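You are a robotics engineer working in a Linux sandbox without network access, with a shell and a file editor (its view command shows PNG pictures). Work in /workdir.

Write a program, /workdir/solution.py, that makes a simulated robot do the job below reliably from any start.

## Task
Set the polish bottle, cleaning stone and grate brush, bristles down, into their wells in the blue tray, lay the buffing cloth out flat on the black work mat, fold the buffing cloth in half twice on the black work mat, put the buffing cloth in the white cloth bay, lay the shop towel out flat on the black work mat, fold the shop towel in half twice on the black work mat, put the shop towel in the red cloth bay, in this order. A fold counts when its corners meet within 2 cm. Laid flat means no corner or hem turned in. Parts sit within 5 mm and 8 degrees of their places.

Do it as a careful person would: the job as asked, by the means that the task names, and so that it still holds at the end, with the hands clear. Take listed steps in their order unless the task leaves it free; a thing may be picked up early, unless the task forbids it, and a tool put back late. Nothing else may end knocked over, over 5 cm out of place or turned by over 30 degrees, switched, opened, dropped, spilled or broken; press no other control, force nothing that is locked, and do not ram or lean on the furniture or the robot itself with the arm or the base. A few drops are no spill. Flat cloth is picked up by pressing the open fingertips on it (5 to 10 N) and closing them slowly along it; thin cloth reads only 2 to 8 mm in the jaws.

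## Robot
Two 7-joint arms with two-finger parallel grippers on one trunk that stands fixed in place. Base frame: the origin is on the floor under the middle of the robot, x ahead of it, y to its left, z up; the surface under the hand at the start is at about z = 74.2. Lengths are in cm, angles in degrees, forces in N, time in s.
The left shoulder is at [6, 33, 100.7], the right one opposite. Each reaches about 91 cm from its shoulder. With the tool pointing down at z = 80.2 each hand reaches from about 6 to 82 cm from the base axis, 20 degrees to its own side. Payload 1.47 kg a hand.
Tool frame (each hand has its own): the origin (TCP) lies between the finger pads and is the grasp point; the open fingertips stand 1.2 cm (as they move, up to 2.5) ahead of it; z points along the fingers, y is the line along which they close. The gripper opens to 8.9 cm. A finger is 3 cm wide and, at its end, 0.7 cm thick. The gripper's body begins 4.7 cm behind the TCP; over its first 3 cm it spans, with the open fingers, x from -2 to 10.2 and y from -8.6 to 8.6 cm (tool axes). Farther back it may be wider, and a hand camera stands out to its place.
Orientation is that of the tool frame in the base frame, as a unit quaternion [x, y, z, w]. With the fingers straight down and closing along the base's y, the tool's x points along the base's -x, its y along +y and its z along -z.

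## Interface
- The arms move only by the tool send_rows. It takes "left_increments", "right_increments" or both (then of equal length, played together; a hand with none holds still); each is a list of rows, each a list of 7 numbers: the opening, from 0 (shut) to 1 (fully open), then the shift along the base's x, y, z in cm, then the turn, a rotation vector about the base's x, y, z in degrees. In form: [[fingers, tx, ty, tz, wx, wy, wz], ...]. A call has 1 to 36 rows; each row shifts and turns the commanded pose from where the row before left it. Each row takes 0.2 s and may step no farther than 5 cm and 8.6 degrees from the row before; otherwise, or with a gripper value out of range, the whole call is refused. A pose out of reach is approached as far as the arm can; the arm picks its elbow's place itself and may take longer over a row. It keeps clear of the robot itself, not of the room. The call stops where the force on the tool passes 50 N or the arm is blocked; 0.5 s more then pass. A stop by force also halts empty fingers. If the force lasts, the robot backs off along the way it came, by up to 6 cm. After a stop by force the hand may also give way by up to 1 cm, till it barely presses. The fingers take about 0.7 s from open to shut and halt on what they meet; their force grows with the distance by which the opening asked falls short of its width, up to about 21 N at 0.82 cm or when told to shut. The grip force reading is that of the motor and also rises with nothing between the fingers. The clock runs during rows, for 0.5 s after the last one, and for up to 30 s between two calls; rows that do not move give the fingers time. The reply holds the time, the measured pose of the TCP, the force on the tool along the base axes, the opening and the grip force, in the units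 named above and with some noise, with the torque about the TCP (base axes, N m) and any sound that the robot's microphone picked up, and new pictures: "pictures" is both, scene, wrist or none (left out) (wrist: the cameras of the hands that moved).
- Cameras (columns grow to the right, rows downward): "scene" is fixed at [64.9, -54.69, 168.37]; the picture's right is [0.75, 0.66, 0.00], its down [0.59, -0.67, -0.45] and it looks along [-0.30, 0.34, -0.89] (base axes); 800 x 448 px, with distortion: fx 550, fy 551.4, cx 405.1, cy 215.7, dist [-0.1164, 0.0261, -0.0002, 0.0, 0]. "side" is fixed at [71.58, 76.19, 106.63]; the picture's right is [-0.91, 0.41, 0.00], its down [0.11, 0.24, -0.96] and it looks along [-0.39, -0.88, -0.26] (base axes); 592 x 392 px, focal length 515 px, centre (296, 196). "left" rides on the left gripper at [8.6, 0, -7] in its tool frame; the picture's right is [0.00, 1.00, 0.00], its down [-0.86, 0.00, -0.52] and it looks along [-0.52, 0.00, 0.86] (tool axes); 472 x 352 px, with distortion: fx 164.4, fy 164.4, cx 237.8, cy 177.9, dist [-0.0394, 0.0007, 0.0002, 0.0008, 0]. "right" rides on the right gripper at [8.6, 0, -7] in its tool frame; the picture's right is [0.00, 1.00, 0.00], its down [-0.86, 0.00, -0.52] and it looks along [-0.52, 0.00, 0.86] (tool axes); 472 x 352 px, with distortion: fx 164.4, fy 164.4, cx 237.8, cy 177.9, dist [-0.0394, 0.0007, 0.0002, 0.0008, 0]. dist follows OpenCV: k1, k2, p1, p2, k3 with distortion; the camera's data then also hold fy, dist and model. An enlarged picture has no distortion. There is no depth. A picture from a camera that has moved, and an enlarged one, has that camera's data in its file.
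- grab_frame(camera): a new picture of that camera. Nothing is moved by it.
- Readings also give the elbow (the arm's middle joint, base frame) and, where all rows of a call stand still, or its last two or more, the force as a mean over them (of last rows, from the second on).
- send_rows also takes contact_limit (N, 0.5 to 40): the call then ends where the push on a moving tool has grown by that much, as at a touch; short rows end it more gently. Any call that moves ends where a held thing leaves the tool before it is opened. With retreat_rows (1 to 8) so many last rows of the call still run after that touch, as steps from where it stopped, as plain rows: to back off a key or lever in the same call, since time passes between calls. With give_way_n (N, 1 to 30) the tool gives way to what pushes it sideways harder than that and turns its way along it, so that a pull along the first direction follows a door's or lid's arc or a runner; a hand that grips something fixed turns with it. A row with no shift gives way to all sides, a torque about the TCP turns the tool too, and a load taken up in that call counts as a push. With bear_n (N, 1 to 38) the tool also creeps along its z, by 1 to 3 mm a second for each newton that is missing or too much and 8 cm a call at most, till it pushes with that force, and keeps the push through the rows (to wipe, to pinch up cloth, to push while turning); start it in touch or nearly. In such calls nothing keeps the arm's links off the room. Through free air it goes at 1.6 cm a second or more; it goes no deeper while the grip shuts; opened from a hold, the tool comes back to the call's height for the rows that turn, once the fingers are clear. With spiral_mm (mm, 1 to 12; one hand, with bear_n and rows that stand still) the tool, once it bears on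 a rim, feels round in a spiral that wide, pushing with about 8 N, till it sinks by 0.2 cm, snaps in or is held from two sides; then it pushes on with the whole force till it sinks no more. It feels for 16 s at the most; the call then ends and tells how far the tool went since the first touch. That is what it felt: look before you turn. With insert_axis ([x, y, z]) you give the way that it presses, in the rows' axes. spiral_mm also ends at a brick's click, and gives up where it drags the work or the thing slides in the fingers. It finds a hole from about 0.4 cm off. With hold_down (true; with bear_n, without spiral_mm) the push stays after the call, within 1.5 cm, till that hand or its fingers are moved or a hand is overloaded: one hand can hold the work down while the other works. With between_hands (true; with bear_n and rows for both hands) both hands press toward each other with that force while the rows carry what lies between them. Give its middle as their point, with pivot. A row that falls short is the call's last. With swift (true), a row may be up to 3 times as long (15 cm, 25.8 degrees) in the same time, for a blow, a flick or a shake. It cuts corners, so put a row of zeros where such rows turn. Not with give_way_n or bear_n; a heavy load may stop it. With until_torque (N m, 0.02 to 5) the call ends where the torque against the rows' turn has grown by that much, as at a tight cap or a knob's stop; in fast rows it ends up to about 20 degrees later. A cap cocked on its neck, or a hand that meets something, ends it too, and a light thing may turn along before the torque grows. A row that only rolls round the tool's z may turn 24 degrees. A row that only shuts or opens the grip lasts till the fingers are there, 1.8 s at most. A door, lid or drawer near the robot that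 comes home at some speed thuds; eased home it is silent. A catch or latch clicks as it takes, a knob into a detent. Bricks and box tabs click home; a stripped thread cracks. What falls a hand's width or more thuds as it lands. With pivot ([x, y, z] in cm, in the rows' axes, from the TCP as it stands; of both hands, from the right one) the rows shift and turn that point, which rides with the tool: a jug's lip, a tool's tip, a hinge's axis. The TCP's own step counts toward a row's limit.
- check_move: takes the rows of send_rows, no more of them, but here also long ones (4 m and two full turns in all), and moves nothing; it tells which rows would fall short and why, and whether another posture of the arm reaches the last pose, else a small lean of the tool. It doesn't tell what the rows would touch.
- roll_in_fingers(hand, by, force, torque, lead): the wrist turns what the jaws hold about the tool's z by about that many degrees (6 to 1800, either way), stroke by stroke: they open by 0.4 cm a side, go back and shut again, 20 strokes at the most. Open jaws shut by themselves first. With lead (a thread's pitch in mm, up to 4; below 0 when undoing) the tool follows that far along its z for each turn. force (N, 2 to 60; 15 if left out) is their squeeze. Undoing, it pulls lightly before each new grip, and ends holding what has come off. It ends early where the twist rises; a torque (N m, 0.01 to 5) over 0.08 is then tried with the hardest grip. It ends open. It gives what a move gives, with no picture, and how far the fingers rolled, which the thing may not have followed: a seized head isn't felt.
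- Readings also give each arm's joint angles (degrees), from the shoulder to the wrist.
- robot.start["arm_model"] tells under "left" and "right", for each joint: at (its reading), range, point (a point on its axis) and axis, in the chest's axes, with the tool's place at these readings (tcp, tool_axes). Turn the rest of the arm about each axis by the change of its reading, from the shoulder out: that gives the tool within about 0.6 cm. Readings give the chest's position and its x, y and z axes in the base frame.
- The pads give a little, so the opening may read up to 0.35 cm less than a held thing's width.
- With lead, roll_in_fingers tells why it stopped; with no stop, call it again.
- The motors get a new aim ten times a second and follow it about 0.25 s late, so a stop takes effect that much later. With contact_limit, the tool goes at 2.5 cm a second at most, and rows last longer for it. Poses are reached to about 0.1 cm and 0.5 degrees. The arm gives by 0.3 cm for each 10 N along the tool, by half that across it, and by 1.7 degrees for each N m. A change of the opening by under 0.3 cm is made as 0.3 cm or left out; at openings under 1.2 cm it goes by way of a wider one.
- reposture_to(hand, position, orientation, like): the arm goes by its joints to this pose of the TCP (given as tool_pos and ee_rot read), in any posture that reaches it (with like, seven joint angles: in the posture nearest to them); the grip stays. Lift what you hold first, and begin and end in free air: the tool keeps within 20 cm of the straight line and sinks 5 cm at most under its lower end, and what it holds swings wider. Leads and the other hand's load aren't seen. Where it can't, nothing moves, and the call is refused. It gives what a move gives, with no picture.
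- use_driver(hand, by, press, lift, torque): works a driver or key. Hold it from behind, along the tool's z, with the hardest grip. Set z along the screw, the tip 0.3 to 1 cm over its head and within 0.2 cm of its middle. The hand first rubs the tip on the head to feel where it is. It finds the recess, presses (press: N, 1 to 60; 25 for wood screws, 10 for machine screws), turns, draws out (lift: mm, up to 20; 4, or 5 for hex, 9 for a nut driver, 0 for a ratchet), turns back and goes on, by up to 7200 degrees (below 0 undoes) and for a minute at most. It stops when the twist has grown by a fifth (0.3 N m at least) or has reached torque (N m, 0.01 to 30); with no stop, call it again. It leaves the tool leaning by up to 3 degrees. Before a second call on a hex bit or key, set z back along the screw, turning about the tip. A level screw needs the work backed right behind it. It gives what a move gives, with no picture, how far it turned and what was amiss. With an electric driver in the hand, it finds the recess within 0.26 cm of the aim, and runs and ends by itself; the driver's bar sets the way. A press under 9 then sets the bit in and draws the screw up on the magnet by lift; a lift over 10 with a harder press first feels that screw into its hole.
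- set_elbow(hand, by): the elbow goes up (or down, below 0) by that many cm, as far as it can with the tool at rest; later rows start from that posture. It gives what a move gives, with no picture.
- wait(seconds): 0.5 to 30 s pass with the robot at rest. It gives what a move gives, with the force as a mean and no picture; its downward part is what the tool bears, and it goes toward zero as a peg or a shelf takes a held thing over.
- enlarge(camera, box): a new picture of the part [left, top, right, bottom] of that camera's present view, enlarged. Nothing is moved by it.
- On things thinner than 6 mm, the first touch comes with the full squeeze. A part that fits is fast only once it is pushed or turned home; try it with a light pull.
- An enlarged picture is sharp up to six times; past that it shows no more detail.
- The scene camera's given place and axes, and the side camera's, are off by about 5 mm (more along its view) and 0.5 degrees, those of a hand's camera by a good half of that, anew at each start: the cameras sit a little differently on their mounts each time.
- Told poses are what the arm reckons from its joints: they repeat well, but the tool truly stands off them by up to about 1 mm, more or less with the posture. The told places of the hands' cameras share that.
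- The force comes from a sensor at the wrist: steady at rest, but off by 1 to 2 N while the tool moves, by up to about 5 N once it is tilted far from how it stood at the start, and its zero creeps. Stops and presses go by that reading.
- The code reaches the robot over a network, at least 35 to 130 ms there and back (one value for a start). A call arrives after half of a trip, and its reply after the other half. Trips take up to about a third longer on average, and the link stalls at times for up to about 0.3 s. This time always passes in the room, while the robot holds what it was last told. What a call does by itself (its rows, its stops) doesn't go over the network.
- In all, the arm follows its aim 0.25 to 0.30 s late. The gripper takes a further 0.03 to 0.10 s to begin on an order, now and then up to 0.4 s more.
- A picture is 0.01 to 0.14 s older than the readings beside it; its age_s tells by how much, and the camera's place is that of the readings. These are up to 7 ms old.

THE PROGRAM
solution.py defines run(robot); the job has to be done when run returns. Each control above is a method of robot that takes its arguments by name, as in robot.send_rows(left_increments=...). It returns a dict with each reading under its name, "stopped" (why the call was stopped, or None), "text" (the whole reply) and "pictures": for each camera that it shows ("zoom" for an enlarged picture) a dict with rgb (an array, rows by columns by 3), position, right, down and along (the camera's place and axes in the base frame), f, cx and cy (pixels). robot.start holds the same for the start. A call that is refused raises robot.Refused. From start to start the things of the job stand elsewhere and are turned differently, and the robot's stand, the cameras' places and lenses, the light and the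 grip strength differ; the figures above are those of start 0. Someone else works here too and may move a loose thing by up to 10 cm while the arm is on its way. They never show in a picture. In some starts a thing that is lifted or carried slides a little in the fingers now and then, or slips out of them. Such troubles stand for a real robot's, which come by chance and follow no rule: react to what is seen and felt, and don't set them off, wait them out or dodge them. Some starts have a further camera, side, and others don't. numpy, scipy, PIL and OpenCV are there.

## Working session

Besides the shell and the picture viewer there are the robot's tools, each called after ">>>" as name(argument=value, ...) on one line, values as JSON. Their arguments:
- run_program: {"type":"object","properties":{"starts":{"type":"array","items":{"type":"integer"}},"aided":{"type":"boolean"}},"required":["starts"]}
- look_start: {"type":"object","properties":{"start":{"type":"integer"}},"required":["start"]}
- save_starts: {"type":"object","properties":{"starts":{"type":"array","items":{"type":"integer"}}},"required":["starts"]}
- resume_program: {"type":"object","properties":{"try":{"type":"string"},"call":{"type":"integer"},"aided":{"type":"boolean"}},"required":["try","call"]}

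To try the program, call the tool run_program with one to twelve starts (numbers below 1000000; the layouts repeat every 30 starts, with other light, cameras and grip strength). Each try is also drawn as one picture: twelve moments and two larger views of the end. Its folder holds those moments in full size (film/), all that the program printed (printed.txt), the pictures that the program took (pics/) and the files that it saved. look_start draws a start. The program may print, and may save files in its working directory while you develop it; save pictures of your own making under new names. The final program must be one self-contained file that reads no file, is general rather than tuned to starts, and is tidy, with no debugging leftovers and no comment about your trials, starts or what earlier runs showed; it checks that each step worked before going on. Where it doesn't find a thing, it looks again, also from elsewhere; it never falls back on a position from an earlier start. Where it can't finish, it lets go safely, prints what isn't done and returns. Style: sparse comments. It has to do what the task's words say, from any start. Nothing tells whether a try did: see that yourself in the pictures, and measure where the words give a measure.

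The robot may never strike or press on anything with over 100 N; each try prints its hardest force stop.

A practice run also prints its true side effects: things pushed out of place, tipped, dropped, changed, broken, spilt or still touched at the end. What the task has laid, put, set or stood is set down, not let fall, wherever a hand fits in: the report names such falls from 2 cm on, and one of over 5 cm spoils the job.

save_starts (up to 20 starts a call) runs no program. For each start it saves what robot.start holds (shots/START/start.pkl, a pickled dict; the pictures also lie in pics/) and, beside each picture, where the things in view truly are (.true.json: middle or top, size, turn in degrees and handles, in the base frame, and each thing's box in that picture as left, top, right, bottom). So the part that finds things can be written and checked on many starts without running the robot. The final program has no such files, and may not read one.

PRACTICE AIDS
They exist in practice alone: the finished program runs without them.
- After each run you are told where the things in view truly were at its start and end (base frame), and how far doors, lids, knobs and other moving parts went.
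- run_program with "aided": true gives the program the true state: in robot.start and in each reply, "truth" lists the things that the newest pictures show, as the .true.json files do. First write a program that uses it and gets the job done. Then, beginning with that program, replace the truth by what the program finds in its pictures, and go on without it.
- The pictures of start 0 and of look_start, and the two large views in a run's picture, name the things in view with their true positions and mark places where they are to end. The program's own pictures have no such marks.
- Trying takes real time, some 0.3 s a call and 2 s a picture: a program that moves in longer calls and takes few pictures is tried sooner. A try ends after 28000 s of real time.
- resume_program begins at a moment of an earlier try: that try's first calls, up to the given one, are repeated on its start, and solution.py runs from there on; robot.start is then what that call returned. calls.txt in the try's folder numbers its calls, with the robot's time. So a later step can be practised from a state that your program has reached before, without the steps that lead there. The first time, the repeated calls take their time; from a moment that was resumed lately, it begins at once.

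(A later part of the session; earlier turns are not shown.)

```bash
cd /workdir; cat src/p2_things.py src/p4_parts.py
```

```text
class Part:
    """A part's own frame lies in its middle, x along its length, z up when it stands as it should."""

    def __init__(self, name, size, well, model, tint, grip_height):
        self.name, self.size, self.well, self.model = name, vec(size), vec(well), model
        self.tint, self.grip_height = tint, grip_height

    def resting(self, xy, angle, lie, floor=MAT):
        axes = turn(0, 0, angle) @ turn(LIES[lie])
        return Pose(vec(xy, floor + np.abs(axes[2]) @ self.size / 2), axes)


LIES = {'upright': (0, 0, 0), 'side': (90, 0, 0), 'end': (0, 90, 0), 'back': (180, 0, 0)}
BOTTLE = Part('polish bottle', (3.8, 3.8, 11.9), (-12.78, 9.58), Model([
    layers((circle(1.15), 4.25), (circle(1.15), 5.95)),
    layers((circle(1.75), -5.95), (circle(1.9), -5.7), (circle(1.9), 2.7), (circle(1.7), 3.5), (circle(1.1), 4.2))]), 'blue', 7.6)
STONE = Part('cleaning stone', (7.1, 3.1, 4.2), (-4.08, 9.58), Model(faces=box_faces(7.05, 3.05, 4.2)), 'grey', 4.2)
BRUSH = Part('grate brush', (14.1, 2.9, 3.8), (9.42, 9.58), Model([
    layers((rectangle(14.1, 2.2), -.3), (rectangle(14.1, 2.9), .1), (rectangle(14.1, 2.9), 1.5), (rectangle(14.1, 2.2), 1.9))]), 'tan', 4.2)
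PARTS = (BOTTLE, STONE, BRUSH)
WELL_RIMS = [circle(1.97, BOTTLE.well, 24), rectangle(7.27, 3.3, STONE.well), rectangle(14.3, 3.1, BRUSH.well)]
WELLS = Model(rings=[layers((rim, 0)) for rim in WELL_RIMS])
TRAY_RIM = rectangle(36.4, 25.2)
TRAY_HULL = layers((TRAY_RIM, TABLE - STRIP), (TRAY_RIM, 0), (rectangle(36.4, 18.8, (0, -3.2)), TRAY_TOP - STRIP))
MAT_RIM = rectangle(36, 33.6)
WORK_MAT = Model(rings=[layers((MAT_RIM, 0))], spacing=1)
WHITE_BAY, RED_BAY, BAY_SIZE = vec(-9, -3.2), vec(9, -3.2), vec(17.6, 18)


def figures(part):
    """For each way a part can lie: its height above the floor, edges and colours as seen from above, and the turns to try."""
    half, whole = np.arange(0, 180, 7.5), np.arange(0, 360, 7.5)
    if part is BOTTLE:
        cap = rectangle(1.3, 1.6, (5.1, 0))
        return {'upright': (11.9, [circle(1.15, sides=6)], [(circle(.8), 'blue')], [0]),
                'end': (2.2, [rectangle(9.6, 3.9, (-1.15, 0))], [(cap, 'blue'), (rectangle(1, 1.6, (3.1, 0)), 'white')], whole)}
    if part is STONE:
        return {lie: (z, [rectangle(a, b)], [(rectangle(a - 1.4, b - 1.4), 'grey')], half)
                for lie, (a, b, z) in {'upright': (7.1, 3.1, 4.2), 'side': (7.1, 4.2, 3.1), 'end': (4.2, 3.1, 7.1)}.items()}
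    block = rectangle(14.1, 2.2, (0, -.8))
    return {'upright': (3.6, [rectangle(14.1, 2.9)], [(rectangle(13, 2), 'tan')], half),
            'side': (2.6, [block], [(rectangle(13, 1.4, (0, -.8)), 'tan')], whole),
            'back': (2, [rectangle(14.1, 2.9)], [(rectangle(13, 2.9), 'tan')], half),
            'end': (14.1, [rectangle(2.2, 2.9, (.8, 0))], [(rectangle(1.6, 2.2, (.8, 0)), 'tan')], whole)}


# ---------------------------------------------------------------- the tray and the parts

NUDGES = .15 * np.array([(0, 0), (1, 0), (-1, 0), (0, 1), (0, -1), (2, 0), (-2, 0), (1, 1), (-1, -1), (1, -1), (-1, 1), (0, 2), (0, -2)])


class Bench(Body):
    def __init__(self, robot):
        super().__init__(robot)
        self.tray = self.mat = None
        self.seated, self.loose = [], {}

    def in_tray(self, xy, z=STRIP):
        return vec(self.tray.apply(vec(xy, 0))[:2], z)

    def park(self, hand):
        place = vec(42, 38, 98) if hand == 'left' else vec(58, self.tray.place[1] + 3, 94)
        self.fly({hand: (place, SIDE[hand] * 180)})

    def survey(self):
        """Finds the tray and the mat, and from the tray's wells the true place of the right hand's camera."""
        here = self.place('right')
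        self.move({'left': [dict(to=vec(42, 38, 100), width=FULL_WIDTH)],
                   'right': [dict(to=vec(max(here[0], 46), max(here[1], -20), 102), width=FULL_WIDTH)]})
        for hand in HANDS:
            self.raise_elbow(hand)
        for spot in (None, (48, -16), (56, -12), (44, -22)):
            views = self.overview(spot, (-90,), 102) if spot else [self.look('right')]
            guesses = self.tray_guesses(views)
            if guesses and self.calibrate_right(guesses[0], views):
                break
        else:
            raise Trouble('the tray is not clearly seen')
        around = self.in_tray((0, 31))[:2]
        for yaw in (-90, -230, -150):
            views = self.overview(around, (yaw,))
            xy, angle, _ = search(views, Grid(around - 36, around + 36, .4), MAT, [MAT_RIM], [], np.arange(-9, 10, 3), 1)[0]
            self.mat, met = fit(views, WORK_MAT, Pose(vec(xy, MAT), turn(0, 0, angle)), reaches=(1.5, .7, .3))
            if met > .35:
                self.loose = {part: self.candidates(part, views)[0][1] for part in PARTS}
                return views
        raise Trouble('the mat is not clearly seen')

    def calibrate_right(self, guess, views):
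        self.tray, mount, fits = guess, self.mounts['right'], []
        for yaw in sorted((-255, -180, -90), key=lambda a: abs(a - self.yaw('right'))):
            self.fly({'right': (self.in_tray((3, 9.5), 96) if yaw == -180 else self.in_tray((2, 11), 92), yaw)})
            views = views + [self.look('right')]
        for guess in self.tray_guesses(views):
            for shift in (0, 1.2, -1.2):
                mount.offset = np.zeros(6)
                fits.append((*fit(views, WELLS, guess.moved(vec(shift, np.zeros(5))), reaches=(.9, .6, .4, .25, .15), mount=mount), mount.offset))
        self.tray, met, offset = max(fits, key=lambda f: f[1], default=(guess, 0, 0))
        mount.offset = offset if met > .65 else np.zeros(6)
        return met > .65

    def tray_guesses(self, views):
        """Likely poses of the tray, sought round its red bay."""
        grid = Grid((10, -75), (95, 10), .25)
        red = np.any([seen & (colour('red', rgb) > .5) for rgb, seen in (view.plan(grid, MAT) for view in views)], axis=0)
        count, _, stats, centres = cv2.connectedComponentsWithStats(np.uint8(red))
        if count < 2 or stats[1:, 4].max() * grid.cell ** 2 < 50:
            return []
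        around = grid.low + centres[1 + stats[1:, 4].argmax()][::-1] * grid.cell - RED_BAY
        patches = [(rectangle(34, 5.5, (0, 9.6)), 'blue'), (rectangle(15, 15, RED_BAY), 'red')]
        found = search(views, Grid(around - 30, around + 30, .25), STRIP + .2, [TRAY_RIM], patches, np.arange(-21, 22, 3))
        return [Pose(vec(xy, STRIP), turn(0, 0, angle)) for xy, angle, _ in found]

    def overview(self, centre, yaws, height=103):
        views = []
        for yaw in yaws:
            self.fly({'right': (vec(max(centre[0] + 4, 47), centre[1], height), yaw)})
            views.append(self.look('right'))
        return views

    def refit_tray(self, busy=None):
        """Follows the tray, which may have been shifted, by its outline and by the wells that are surely empty."""
        model = Model([TRAY_HULL], [ring for ring, part in zip(WELLS.rings, PARTS) if part not in self.seated + [busy]], spacing=.5)
        self.make_way('right')
        for rise in (0, 5):
            views = []
            for xy, z, yaw in (((4, 6), 96, -90), ((4, 11), 94, -180)):
                self.fly({'right': (self.in_tray(vec(xy) + rise, z + rise), yaw)})
                views.append(self.look('right'))
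            fits = [fit(views, model, pose, reaches=(1, .6, .4, .25, .15)) for pose in [self.tray] + self.tray_guesses(views)]
            tray, met = max(fits, key=lambda f: f[1])
            if met > .5:
                self.tray = tray if np.abs(tray.apply(TRAY_HULL) - self.tray.apply(TRAY_HULL)).max() > .2 else self.tray
                return views
        raise Trouble('the tray is not clearly seen')

    def candidates(self, part, views):
        """Ways the part may be lying, the likeliest first."""
        grid, found = Grid(self.mat.place[:2] - (26, 46), self.mat.place[:2] + (36, 34), .25), []
        for lie, (z, rings, patches, angles) in figures(part).items():
            for xy, angle, score in search(views, grid, MAT + z, rings, patches, angles):
                pose, met = fit(views, part.model, part.resting(xy, angle, lie))
                found.append((met * score * (1 if lie == 'upright' else .9), pose, lie))
        return sorted(found, key=lambda f: -f[0])

    def grip_yaw(self, hand, part, pose, lie):
        """The yaw for a grip across the part from above that best clears the bottle in its well."""
        if part is BOTTLE and lie == 'upright':
            return wrist_yaw(hand, pose.place, 180)
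        length = max(pose.axes.T * part.size[:, None], key=lambda a: norm(a[:2]))
        options = {wrist_yaw(hand, pose.place, bearing(length) + a) for a in (0, 180)}

        def cost(yaw):
            x, y, _ = (self.in_tray(BOTTLE.well) - pose.place) @ tool_axes(yaw)
            gap = max(-x - 4, x - 11.5, abs(y) - 7.5) if BOTTLE in self.seated else 9
            return abs(yaw - SIDE[hand] * 180) + 200 * max(4 - gap, 0)
        return min(options, key=cost)

    def hand_for(self, place):
        spare = {h: spare_reach(h, place) for h in HANDS}
        return 'left' if spare['right'] < min(.5, spare['left'] - 2) else 'right'

    def approach(self, part, pose, lie):
        """Hovers over the supposed part, at last closely, and returns the hand and the pose seen from there, or None."""
        hand = self.hand_for(pose.place)
        self.make_way(hand)
        top, views = 2 * pose.place[2] - MAT, []
        for height in (max(top + 6, 91), top + 5):
            self.fly({hand: (vec(pose.place[:2], height), self.grip_yaw(hand, part, pose, lie))}, min(height, 91))
            views.append(self.look(hand))
            if self.tray_gap(pose.place) < 1:
                pose, met = fit(views, part.model, pose, vec(3, 3, 2, 8, 8, 30), (1.2, .7, .4, .25, .15), floor=STRIP + .3)
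            else:
                pose, met = fit(views[-1:], part.model, pose)
            if met < .55:
                return None
            if top + 5 > 90:
                break
        return hand, pose

    def make_way(self, hand):
        other = HANDS[hand == 'left']
        if SIDE[other] * (self.place(other)[1] - (34 if other == 'left' else self.tray.place[1] + 6)) < 0:
            self.park(other)
        if hand == 'left':
            self.calibrate_left()

    def calibrate_left(self):
        mount, views = self.mounts['left'], []
        if mount.offset.any():
            return
        for yaw, z in ((180, 103), (270, 98)):
            self.fly({'left': (vec(self.mat.place[:2] + (0, 8), z), yaw)})
            views.append(self.look('left'))
        fit(views, WORK_MAT, self.mat, HELD_STILL, (1.2, .8, .5, .3), mount)

    def locate(self, part, views):
        """Finds the part, starting from these views, and ends with a hand hovering over it."""
        mat = self.mat.place[:2]
        spots = [(mat, (-90, -230)), (mat + (12, 0), (-180,)), (mat + (0, -22), (-180, -90), 96), (mat + (0, 14), (-90,))]
        for spot in [None] + spots:
            if spot:
                self.make_way('right')
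                views = self.overview(*spot)
            for _ in range(3):
                found = self.candidates(part, views) if views else []
                if not found or found[0][0] < .15:
                    break
                seen = self.approach(part, *found[0][1:])
                if seen:
                    return seen + found[0][2:]
                hand = self.hand_for(found[0][1].place)
                self.fly({hand: (vec(self.place(hand)[:2], 98), self.yaw(hand))})
                views = [self.look(hand)]
        raise Trouble(f'the {part.name} is not to be found')

    def take(self, hand, place, yaw, width, lean=(0, 0)):
        back = -tool_axes(yaw, lean)[:, 2]
        clear = np.clip(self.place(hand)[2] - place[2] - .5, 3, 7)
        over = dict(to=place + back * clear, yaw=yaw, lean=lean, width=min(width + 2.2, FULL_WIDTH), rows=2)
        self.go(hand, *([dict(over, z=self.place(hand)[2])] if norm(lean) > 3 else []), over)
        if self.go(hand, dict(to=place), contact_limit=6):
            raise Trouble('the fingers met something on the way down')
        self.go(hand, dict(width=0, rows=4), dict(rows=2))
        self.check_hold(hand, width)

    def check_hold(self, hand, width):
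        if abs(self.opening(hand) - width + .05) > .4:
            raise Trouble('the part is not in the fingers')

    def set_down(self, hand, height):
        """Lowers what the hand holds till it rests, as it should at this height of the TCP, and lets go."""
        for limit in (3, 4, 6):
            self.go(hand, dict(z=height - 1.2), contact_limit=limit, may_empty=True)
            if self.place(hand)[2] < height + 1 or self.opening(hand) < 1.5:
                break
        self.let_go(hand)

    def let_go(self, hand):
        self.go(hand, dict(width=min(self.opening(hand) + 1.2, FULL_WIDTH), rows=2), dict(rows=2), may_empty=True)
        self.go(hand, dict(by=-5 * self.axes(hand)[:, 2]))

    def clearance(self, part, start, end):
        """How far the way from start to end keeps from the other loose parts."""
        gaps = [99]
        for other, pose in self.loose.items():
            if other is not part and other not in self.seated:
                length = max(pose.axes.T * other.size[:, None], key=lambda a: norm(a[:2]))[:2]
                spine = pose.place[:2] + np.linspace(-.4, .4, 5)[:, None] * length
                gaps.append(np.linalg.norm(np.linspace(start[:2], end[:2], 30)[:, None] - spine, axis=-1).min() - 1.9)
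        return min(gaps)

    def free_spot(self, part):
        spots = [vec(x, self.mat.place[1] + y) for x in np.arange(44, min(self.mat.place[0] + 13, 59), 2) for y in range(-6, 11, 2)]
        return max(spots, key=lambda s: min(self.clearance(part, s - (12, 4), s + (7, 2)), 9) - abs(s[0] - 49) / 4 - abs(s[1] + 2) / 8)

    def insert(self, part, pose):
        hand, width = 'right', part.size[1]
        place = vec(pose.place[:2], pose.place[2] - part.size[2] / 2 + part.grip_height)
        self.take(hand, place, self.grip_yaw(hand, part, pose, 'upright'), width)
        upright = dict(yaw=bearing(self.tray.axes[:, 0]) - 180, lean=(0, 0))
        off_centre = (place - self.place(hand)) @ self.axes(hand)[:, 0]
        well = self.in_tray(part.well - (off_centre, 0), part.grip_height + STRIP + 2.6)
        beside = self.in_tray(part.well + (0, 7 + part.size[0] / 5), well[2])
        is_clear = self.clearance(part, place, beside) > part.size[0] / 2 + 1.5 and self.tray_gap(place) > part.size[0] / 2
        high = part.grip_height + MAT + 4.9
        self.go(hand, dict(z=high - 2.4 * is_clear), step=2)
        self.check_hold(hand, width)
        self.go(hand, dict(upright, to=beside, z=high - 2.4 * is_clear), dict(to=beside, rows=2), dict(to=well), dict(rows=2), step=2.2)
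        self.check_hold(hand, width)
        if not self.sink(hand, well, upright, part.grip_height):
            self.go(hand, dict(z=high + 2), dict(to=beside, z=high + 2), dict(to=vec(self.free_spot(part), high)), step=2.2)
            self.set_down(hand, part.grip_height + MAT)
            raise Trouble('the part did not sink into its well')
        self.let_go(hand)

    def sink(self, hand, well, upright, grip_height):
        """Lowers the held part into its well, trying a little to each side where it meets the rim."""
        rim, home = grip_height + STRIP, grip_height + WELL_FLOOR
        if self.go(hand, dict(upright, to=well, z=rim + .5, rows=5), contact_limit=3):
            return False
        for nudge in NUDGES:
            spot = well + self.tray.axes @ vec(nudge, 0)
            self.go(hand, dict(z=rim + .4), dict(upright, to=spot, z=rim + .4, rows=2))
            self.go(hand, dict(upright, to=spot, z=home - .8, rows=12), contact_limit=3)
            if self.place(hand)[2] < rim - .6:
                if self.place(hand)[2] > home + .25:
                    self.go(hand, dict(rows=5), bear_n=6)
                return True
        return False

    def tray_gap(self, place):
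        return (np.abs((place - self.tray.place) @ self.tray.axes)[:2] - TRAY_RIM[0]).max()

    def is_seated(self, part):
        views = self.refit_tray(part)
        home = part.resting(self.in_tray(part.well)[:2], bearing(self.tray.axes[:, 0]), 'upright', WELL_FLOOR)
        pose, met = fit(views, part.model, home, vec(1, 1, 1, 3, 3, 3), (.5, .3, .2, .15), floor=STRIP + .3)
        log('seat', pose.place - home.place, met, Rotation.from_matrix(pose.axes @ home.axes.T).as_rotvec(degrees=True))
        top = views[0].sample(views[0].project(pose.apply(layers((circle(.6), part.size[2] / 2))))[0][None])
        is_home = norm(pose.place - home.place) < (.95 if part is BOTTLE else .42) and pose.axes[2, 2] > .99
        return met > .6 and is_home and colour(part.tint, top).mean() > .5

    def shift(self, hand, part, pose, lie, spin):
        """Carries the part, as it lies, to a free spot and turns it there."""
        yaw = self.grip_yaw(hand, part, pose, lie)
        spot = self.free_spot(part)
        yaw = min((yaw, wrist_yaw(hand, pose.place, yaw + 180)), key=lambda a: abs(a + spin - wrist_yaw(hand, spot, 180)))
        tall = np.abs(pose.axes[2]) @ part.size
        grip = max(min(tall * .62, tall - 2), tall - 4, 2.8)
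        place = vec(pose.place[:2], pose.place[2] - tall / 2 + grip)
        lean = reaching_lean(hand, place)
        width = np.abs(tool_axes(yaw)[:, 1] @ pose.axes) @ part.size if part is not BOTTLE else part.size[1]
        self.fly({hand: (vec(place[:2], max(place[2] + 7, 88)), yaw)}, 88)
        self.take(hand, place, yaw, width, lean)
        along = toward(yaw + spin) * (lean @ toward(yaw))
        high = max(place[2] + 1, grip + MAT + 4.9)
        self.go(hand, dict(z=high, lean=reaching_lean(hand, vec(place[:2], high))), dict(to=vec(spot, high), yaw=wrist_yaw(hand, spot, yaw + spin), lean=along), step=2.2)
        self.check_hold(hand, width)
        self.set_down(hand, grip + MAT)

    def rearrange(self, hand, part, pose, lie):
        """One step toward having the part upright within the right hand's reach: a shift, or a quarter tumble."""
        if lie == 'upright':
            return self.shift(hand, part, pose, lie, 0)
        rising = 2 if abs(pose.axes[2, 2]) < .5 and (part is not BRUSH or lie == 'end') else 0
        tall, wide = np.abs(pose.axes[2]) @ part.size, part.size[rising]
        leans = vec(62, -28) if tall < wide else vec(-28, 62)
        out = unit(pose.place[:2] - SHOULDER['right'])
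        up = pose.axes[:, rising]
        if (part is STONE or rising == 0) and up[:2] @ out * leans[0] > 0:
            up = -up
        spin = wrap(bearing(-out * leans[0]) - bearing(up))
        if abs(spin) > 25 or norm(self.free_spot(part) - pose.place[:2]) > 5 or pose.place[2] - tall / 2 > MAT + .5:
            return self.shift(hand, part, pose, lie, spin)
        out = -unit(up[:2]) * np.sign(leans[0])
        first, last = max(tall / 2, 2.7), max(wide / 2, 2.7)
        place = pose.place + (first - tall / 2) * UP + (last - wide / 2) * up
        yaw = wrist_yaw('right', place, bearing(out) + 180)
        width = np.abs(np.cross(up, UP) @ pose.axes) @ part.size if part is not BOTTLE else part.size[1]
        self.take('right', place, yaw, width, out * leans[0])
        self.go('right', dict(z=MAT + np.hypot(first, last) + 1.2), dict(lean=out * leans[1]), step=2, spin=6)
        self.check_hold('right', width)
        self.set_down('right', last + MAT)

    def back_off(self):
        """Sets down whatever a hand still holds and lifts both hands clear."""
        for hand in HANDS * 2:
            try:
                if self.width[hand] < .1 and self.opening(hand) > 1.5:
                    self.set_down(hand, MAT + 3)
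                here = vec(self.place(hand)[:2], max(self.place(hand)[2], 96))
                if self.width[hand] < FULL_WIDTH or self.place(hand)[2] < 95:
                    self.go(hand, dict(z=max(self.place(hand)[2], 86), width=max(self.width[hand], 3)),
                            dict(to=here, lean=reaching_lean(hand, here)), dict(width=FULL_WIDTH))
            except Trouble as trouble:
                print(f'While backing off: {trouble}')

    def stow(self, part, views):
        for attempt in range(12):
            try:
                hand, pose, lie = self.locate(part, views)
                self.loose[part] = pose
                if lie == 'upright' and norm((pose.place - self.in_tray(part.well))[:2]) < 1 and self.is_seated(part):
                    break
                if lie != 'upright' or hand != 'right' or spare_reach(hand, pose.place) < .5 or self.tray_gap(pose.place) < 1:
                    self.rearrange(hand, part, pose, lie)
                    self.back_off()
                else:
                    self.insert(part, pose)
                    if self.is_seated(part):
                        break
            except Trouble as trouble:
                print(f'{part.name}: {trouble}')
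                self.back_off()
                self.refit_tray(part)
            views = [self.look('right')]
        else:
            raise Trouble(f'the {part.name} is not in its well')
        self.seated.append(part)
```

```bash
cd /workdir; cat src/p1_vision.py
```

```text
# ---------------------------------------------------------------- pictures

class Mount:
    """What is learnt about one camera: its offset from the told place, and its colour cast."""

    def __init__(self):
        self.offset = np.zeros(6)
        self.white = None


class View:
    def __init__(self, picture, mount, opening=None):
        self.mount, self.opening = mount, opening
        self.told_axes = np.array([picture[k] for k in ('right', 'down', 'along')], float)
        self.told_place = vec(picture['position'])
        self.focal = vec(picture['f'], picture.get('fy') or picture['f'])
        self.centre = vec(picture['cx'], picture['cy']) - .5
        self.dist = picture.get('dist')
        self.rgb = cv2.GaussianBlur(np.asarray(picture['rgb'], np.float32)[..., :3], (0, 0), .6) + 4
        if mount.white is None:
            mount.white = self.neutral()
        self.rgb /= mount.white

    @property
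    def place(self):
        return self.told_place + self.mount.offset[:3] @ self.told_axes

    @property
    def axes(self):
        return turn(self.mount.offset[3:]) @ self.told_axes

    def neutral(self):
        """The cast of the grey table and the black mat, which fill most of the work area."""
        rgb, seen = self.plan(Grid((25, -45), (70, 45), 1), TABLE)
        tint = np.log(rgb[seen] / rgb[seen][:, 1:2])
        mode = vec(.1, 0, -.1)
        for radius in (.4, .25, .15, .1, .1):
            near = np.linalg.norm(tint - mode, axis=1) < radius
            mode = np.median(tint[near], axis=0) if near.any() else mode
        return np.exp(mode).astype(np.float32)

    def project(self, points):
        """Pixels of these points, and whether they are in view and clear of the own hand."""
        q = (np.asarray(points, float) - self.place) @ self.axes.T
        depth = np.maximum(q[..., 2], 1e-3)
        x, y = np.clip(q[..., 0] / depth, -2, 2), np.clip(q[..., 1] / depth, -2, 2)
        seen = q[..., 2] > 1
        if self.opening is not None:
            gap = (self.opening / 2 - .2) / 13
            seen &= (y < .08 + .08 * (self.opening / 8.9) ** 3) | ((np.abs(x) < gap) & (y < .6))
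        if self.dist is not None:
            k1, k2, p1, p2, k3 = self.dist
            r2 = x * x + y * y
            k = 1 + r2 * (k1 + r2 * (k2 + r2 * k3))
            x, y = x * k + 2 * p1 * x * y + p2 * (r2 + 2 * x * x), y * k + p1 * (r2 + 2 * y * y) + 2 * p2 * x * y
        uv = np.stack([x, y], -1) * self.focal + self.centre
        seen &= ((uv > 1) & (uv < vec(self.rgb.shape[1::-1]) - 2)).all(-1)
        return uv, seen

    def sample(self, uv):
        return cv2.remap(self.rgb, uv.astype(np.float32), None, cv2.INTER_LINEAR, borderMode=cv2.BORDER_REPLICATE)

    def plan(self, grid, z):
        """The picture as seen from straight above, true for things at height z."""
        uv, seen = self.project(np.dstack([grid.xy, np.full(grid.shape, z)]))
        return self.sample(uv), seen


class Grid:
    """Cells over the table; rows run along x, columns along y."""

    def __init__(self, low, high, cell):
        self.low, self.cell = vec(low), cell
        self.xy = np.dstack(np.meshgrid(*(np.arange(a, b, cell) for a, b in zip(low, high)), indexing='ij'))
        self.shape = self.xy.shape[:2]


def ramp(v, a, b):
    return np.clip((v - a) / (b - a), 0, 1)


def colour(name, rgb):
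    """How surely each pixel has that colour, from 0 to 1, whatever its brightness."""
    red, blue = np.log(rgb[..., 0] / rgb[..., 1]), np.log(rgb[..., 2] / rgb[..., 1])
    if name == 'red':
        return ramp(red, .5, .7)
    if name == 'blue':
        return ramp(blue - red, .3, .5)
    if name == 'tan':
        return ramp(red, .06, .12) * ramp(red, .5, .4) * ramp(blue, -.15, -.25) * ramp(blue, -.85, -.7)
    if name == 'yellow':
        return ramp(blue, -.45, -.68) * ramp(red, -.1, 0)
    if name == 'green':
        return ramp(red + blue, -.18, -.38) * ramp(red, -.02, -.12) * ramp(blue, .05, -.05)
    return ramp(np.hypot(red, blue), .25, .12)


# ---------------------------------------------------------------- rigid things

def rectangle(length, width, centre=(0, 0)):
    return np.array([[1, 1], [-1, 1], [-1, -1], [1, -1]]) * vec(length, width) / 2 + centre


def circle(radius, centre=(0, 0), sides=16):
    return np.array([toward(a) for a in np.arange(sides) * 360 / sides]) * radius + centre


def layers(*rings):
    return np.vstack([np.c_[ring, np.full(len(ring), z)] for ring, z in rings])


def box_faces(*size):
    square = layers((rectangle(1, 1), .5))
    return [np.roll(square * (1, 1, side), k, 1) * size for k in range(3) for side in (1, -1)]


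class Pose:
    def __init__(self, place, axes):
        self.place, self.axes = vec(place), np.asarray(axes, float)

    def apply(self, points):
        return points @ self.axes.T + self.place

    def moved(self, step):
        return Pose(self.place + step[:3], turn(step[3:]) @ self.axes)


class Model:
    """A thing as convex solids, seen by their silhouettes, as faces of a box, and as flat rings that are dark inside."""

    def __init__(self, solids=(), rings=(), faces=(), spacing=.35):
        self.solids, self.rings, self.faces, self.spacing = solids, rings, faces, spacing

    def outline(self, view, pose, floor=0):
        """Points on the visible edges, their outward directions in the picture, and whether the outside is brighter."""
        eye = (view.place - pose.place) @ pose.axes
        loops = [(ring, 1, None) for ring in self.rings]
        loops += [(face, 0, None) for face in self.faces if unit(eye - face.mean(0)) @ unit(face.mean(0)) > .15]
        hulls = []
        for solid in self.solids:
            uv = view.project(pose.apply(solid))[0].astype(np.float32)
            order = cv2.convexHull(uv, returnPoints=False)[:, 0]
            loops.append((solid[order], 0, list(hulls)))
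            hulls.append(uv[order])
        out = []
        for loop, sign, covers in loops:
            loop = np.vstack([loop, loop[:1]])
            along = np.r_[0, np.cumsum(np.linalg.norm(np.diff(loop, axis=0), axis=1))]
            marks = np.arange(self.spacing / 2, along[-1], self.spacing)
            points, ahead = (np.stack([np.interp(marks + d, along, c) for c in loop.T], 1) for d in (0, .02))
            uv, seen = view.project(pose.apply(points))
            normal = (view.project(pose.apply(ahead))[0] - uv)[:, ::-1] * (1, -1)
            normal /= np.maximum(np.linalg.norm(normal, axis=1, keepdims=True), 1e-9)
            normal *= np.sign(((uv - uv.mean(0)) * normal).sum())
            for cover in covers or ():
                seen &= np.array([cv2.pointPolygonTest(cover, tuple(p), True) < -1 for p in uv.tolist()])
            above = pose.apply(points)[:, 2] > floor
            seen &= above
            out.append((points[seen], normal[seen], np.full(seen.sum(), sign), above.sum()))
        points, normals, signs, counts = zip(*out)
        return np.vstack(points), np.vstack(normals), np.hstack(signs), sum(counts)


def find_edges(view, uv, normals, signs, reach):
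    """Offsets, in pixels along the normals, to the nearest clear edges, and how clear they are."""
    steps = np.arange(-np.ceil(2 * reach) - 2, np.ceil(2 * reach) + 3) / 2
    lines = uv[:, None] + steps[None, :, None] * normals[:, None]
    profile = sum(view.sample(lines + k * normals[:, None, ::-1] * (1, -1)) for k in (-1.5, 0, 1.5))
    level = cv2.blur(profile.mean(-1), (13, 1))[:, 1:-1]
    slope = (profile[:, 2:] - profile[:, :-2]) / level[..., None]
    steps = steps[1:-1]
    signs = signs[:, None]
    strength = np.where(signs == 0, np.sqrt((slope ** 2).mean(-1)), np.maximum(signs * slope.mean(-1), 0))
    before, here, after = strength[:, :-2], strength[:, 1:-1], strength[:, 2:]
    merit = np.tanh(here / .08) * np.exp(-.7 * (steps[1:-1] / reach) ** 2) * ((here >= before) & (here > after))
    rows, best = np.arange(len(uv)), merit.argmax(1)
    a, b, c = before[rows, best], here[rows, best], after[rows, best]
    offsets = steps[1:-1][best] + np.clip((a - c) / np.minimum(2 * (a - 2 * b + c), -1e-9), -.5, .5) / 2
    return offsets, np.tanh((b / .035) ** 2) * (merit[rows, best] > 0)


ON_TABLE = vec(3, 3, .001, .001, .001, 30)
HELD_STILL = np.full(6, .001)
MOUNT_PLAY = vec(.3, .3, .3, .3, .3, .3)


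def fit(views, model, pose, freedom=ON_TABLE, reaches=(.7, .4, .25, .15), mount=None, floor=0):
    """Draws a pose, and a camera's offset if its mount is given, onto the edges; also tells the share of edges met."""
    spread = vec(freedom, MOUNT_PLAY if mount else [])
    state = vec(np.zeros(6), mount.offset if mount else [])

    def pixels(view, points, state):
        if mount:
            mount.offset = state[6:]
        return view.project(pose.moved(state[:6]).apply(points))[0]

    met = 0
    for reach in reaches:
        slopes, gaps, weights, scales, wanted = [], [], [], [], 0
        for view in views:
            points, normals, signs, count = model.outline(view, pose.moved(state[:6]), floor)
            if len(points) <= .2 * count:
                continue
            wanted += max(len(points), .7 * count)
            scale = max(reach * view.focal[0] / norm(pose.place - view.place), 1.5)
            uv = pixels(view, points, state)
            gap, weight = find_edges(view, uv, normals, signs, scale)
            slopes.append(np.stack([((pixels(view, points, state + d) - uv) * normals).sum(1) / .01
                                    for d in np.eye(len(state)) * .01], 1))
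            pixels(view, points, state)
            gaps.append(gap), weights.append(weight), scales.append(np.full(len(gap), scale / 2))
        if not wanted:
            return pose, 0
        slopes, gaps, weights, scales = np.vstack(slopes), np.hstack(gaps), np.hstack(weights), np.hstack(scales)
        step = np.zeros(len(state))
        for _ in range(5):
            w = weights / (1 + ((gaps - slopes @ step) / scales) ** 2) ** 2
            step = np.linalg.solve(slopes.T * w @ slopes + np.diag(spread ** -2.), slopes.T @ (w * gaps) - state / spread ** 2)
        state = state + step
        hits = weights * np.exp(-((gaps - slopes @ step) / scales) ** 2 / 2)
        facing = np.stack([(slopes[:, :2] @ toward(a)) ** 2 for a in range(0, 180, 10)]) / ((slopes[:, :2] ** 2).sum(1) + 1e-9)
        met = (hits.sum() + (facing @ hits / (facing.sum(1) + 1e-9)).min() * len(hits)) / 2 / wanted
        if mount:
            mount.offset = state[6:]
    return pose.moved(state[:6]), float(met)


def search(views, grid, z, rings, patches, angles, count=3):
    """The likeliest places and turns of a flat figure at height z: rings show as edges, patches by their colour."""
    plans = [view.plan(grid, z) for view in views]
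    share = np.array([seen for _, seen in plans], np.float32)
    share /= np.maximum(share.sum(0), 1)
    edges, tints = np.zeros((18,) + grid.shape, np.float32), {name: 0 for _, name in patches}
    for (rgb, _), weight in zip(plans, share):
        dx, dy = np.gradient(cv2.GaussianBlur(np.log(rgb), (0, 0), .8) / grid.cell, axis=(0, 1))
        power = (dx ** 2 + dy ** 2).mean(-1) + 1e-6
        clear = np.tanh(power / .012)
        crest = clear * weight * power / cv2.dilate(power, np.ones((3, 3)))
        for k, (c, s) in enumerate(map(toward, np.arange(18) * 10.)):
            edges[k] += crest * (((dx * c + dy * s) ** 2).mean(-1) / power) ** 3
        for name in tints:
            tints[name] += weight * colour(name, rgb) * (1 - clear if name == 'grey' else 1)
    half = int(max(np.abs(shape).max() * 1.2 for shape in list(rings) + [p for p, _ in patches]) / grid.cell) + 3

    def mean_over(image, shape, filled):
        kernel = np.zeros((2 * half + 1,) * 2, np.uint8)
        corners = np.round((shape[:, ::-1] / grid.cell + half) * 16).astype(np.int32)
        if filled:
            cv2.fillPoly(kernel, [corners], 255, cv2.LINE_AA, 4)
        else:
            cv2.polylines(kernel, [corners], False, 255, 1, cv2.LINE_AA, 4)
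        return cv2.filter2D(image, -1, kernel / np.float32(kernel.sum()), borderType=cv2.BORDER_CONSTANT)

    best, best_angle = np.full(grid.shape, -np.inf), np.zeros(grid.shape)
    for angle in angles:
        spin = turn(0, 0, angle)[:2, :2].T
        sides = [np.array([a, b]) for ring in rings for a, b in zip(ring @ spin, np.roll(ring @ spin, 1, 0))]
        score = np.mean([np.log(mean_over(edges[round(bearing(s[1] - s[0]) / 10 + 9) % 18], s, False) + .05) for s in sides], 0)
        for shape, name in patches:
            score += np.log(mean_over(tints[name], shape @ spin, True) + .05)
        best_angle[score > best] = angle
        best = np.maximum(best, score)
    found = []
    for _ in range(count):
        at = np.unravel_index(best.argmax(), grid.shape)
        found.append((grid.xy[at], best_angle[at], float(np.exp(best[at]))))
        best[np.linalg.norm(grid.xy - grid.xy[at], axis=-1) < 2] = -np.inf
    return found
```

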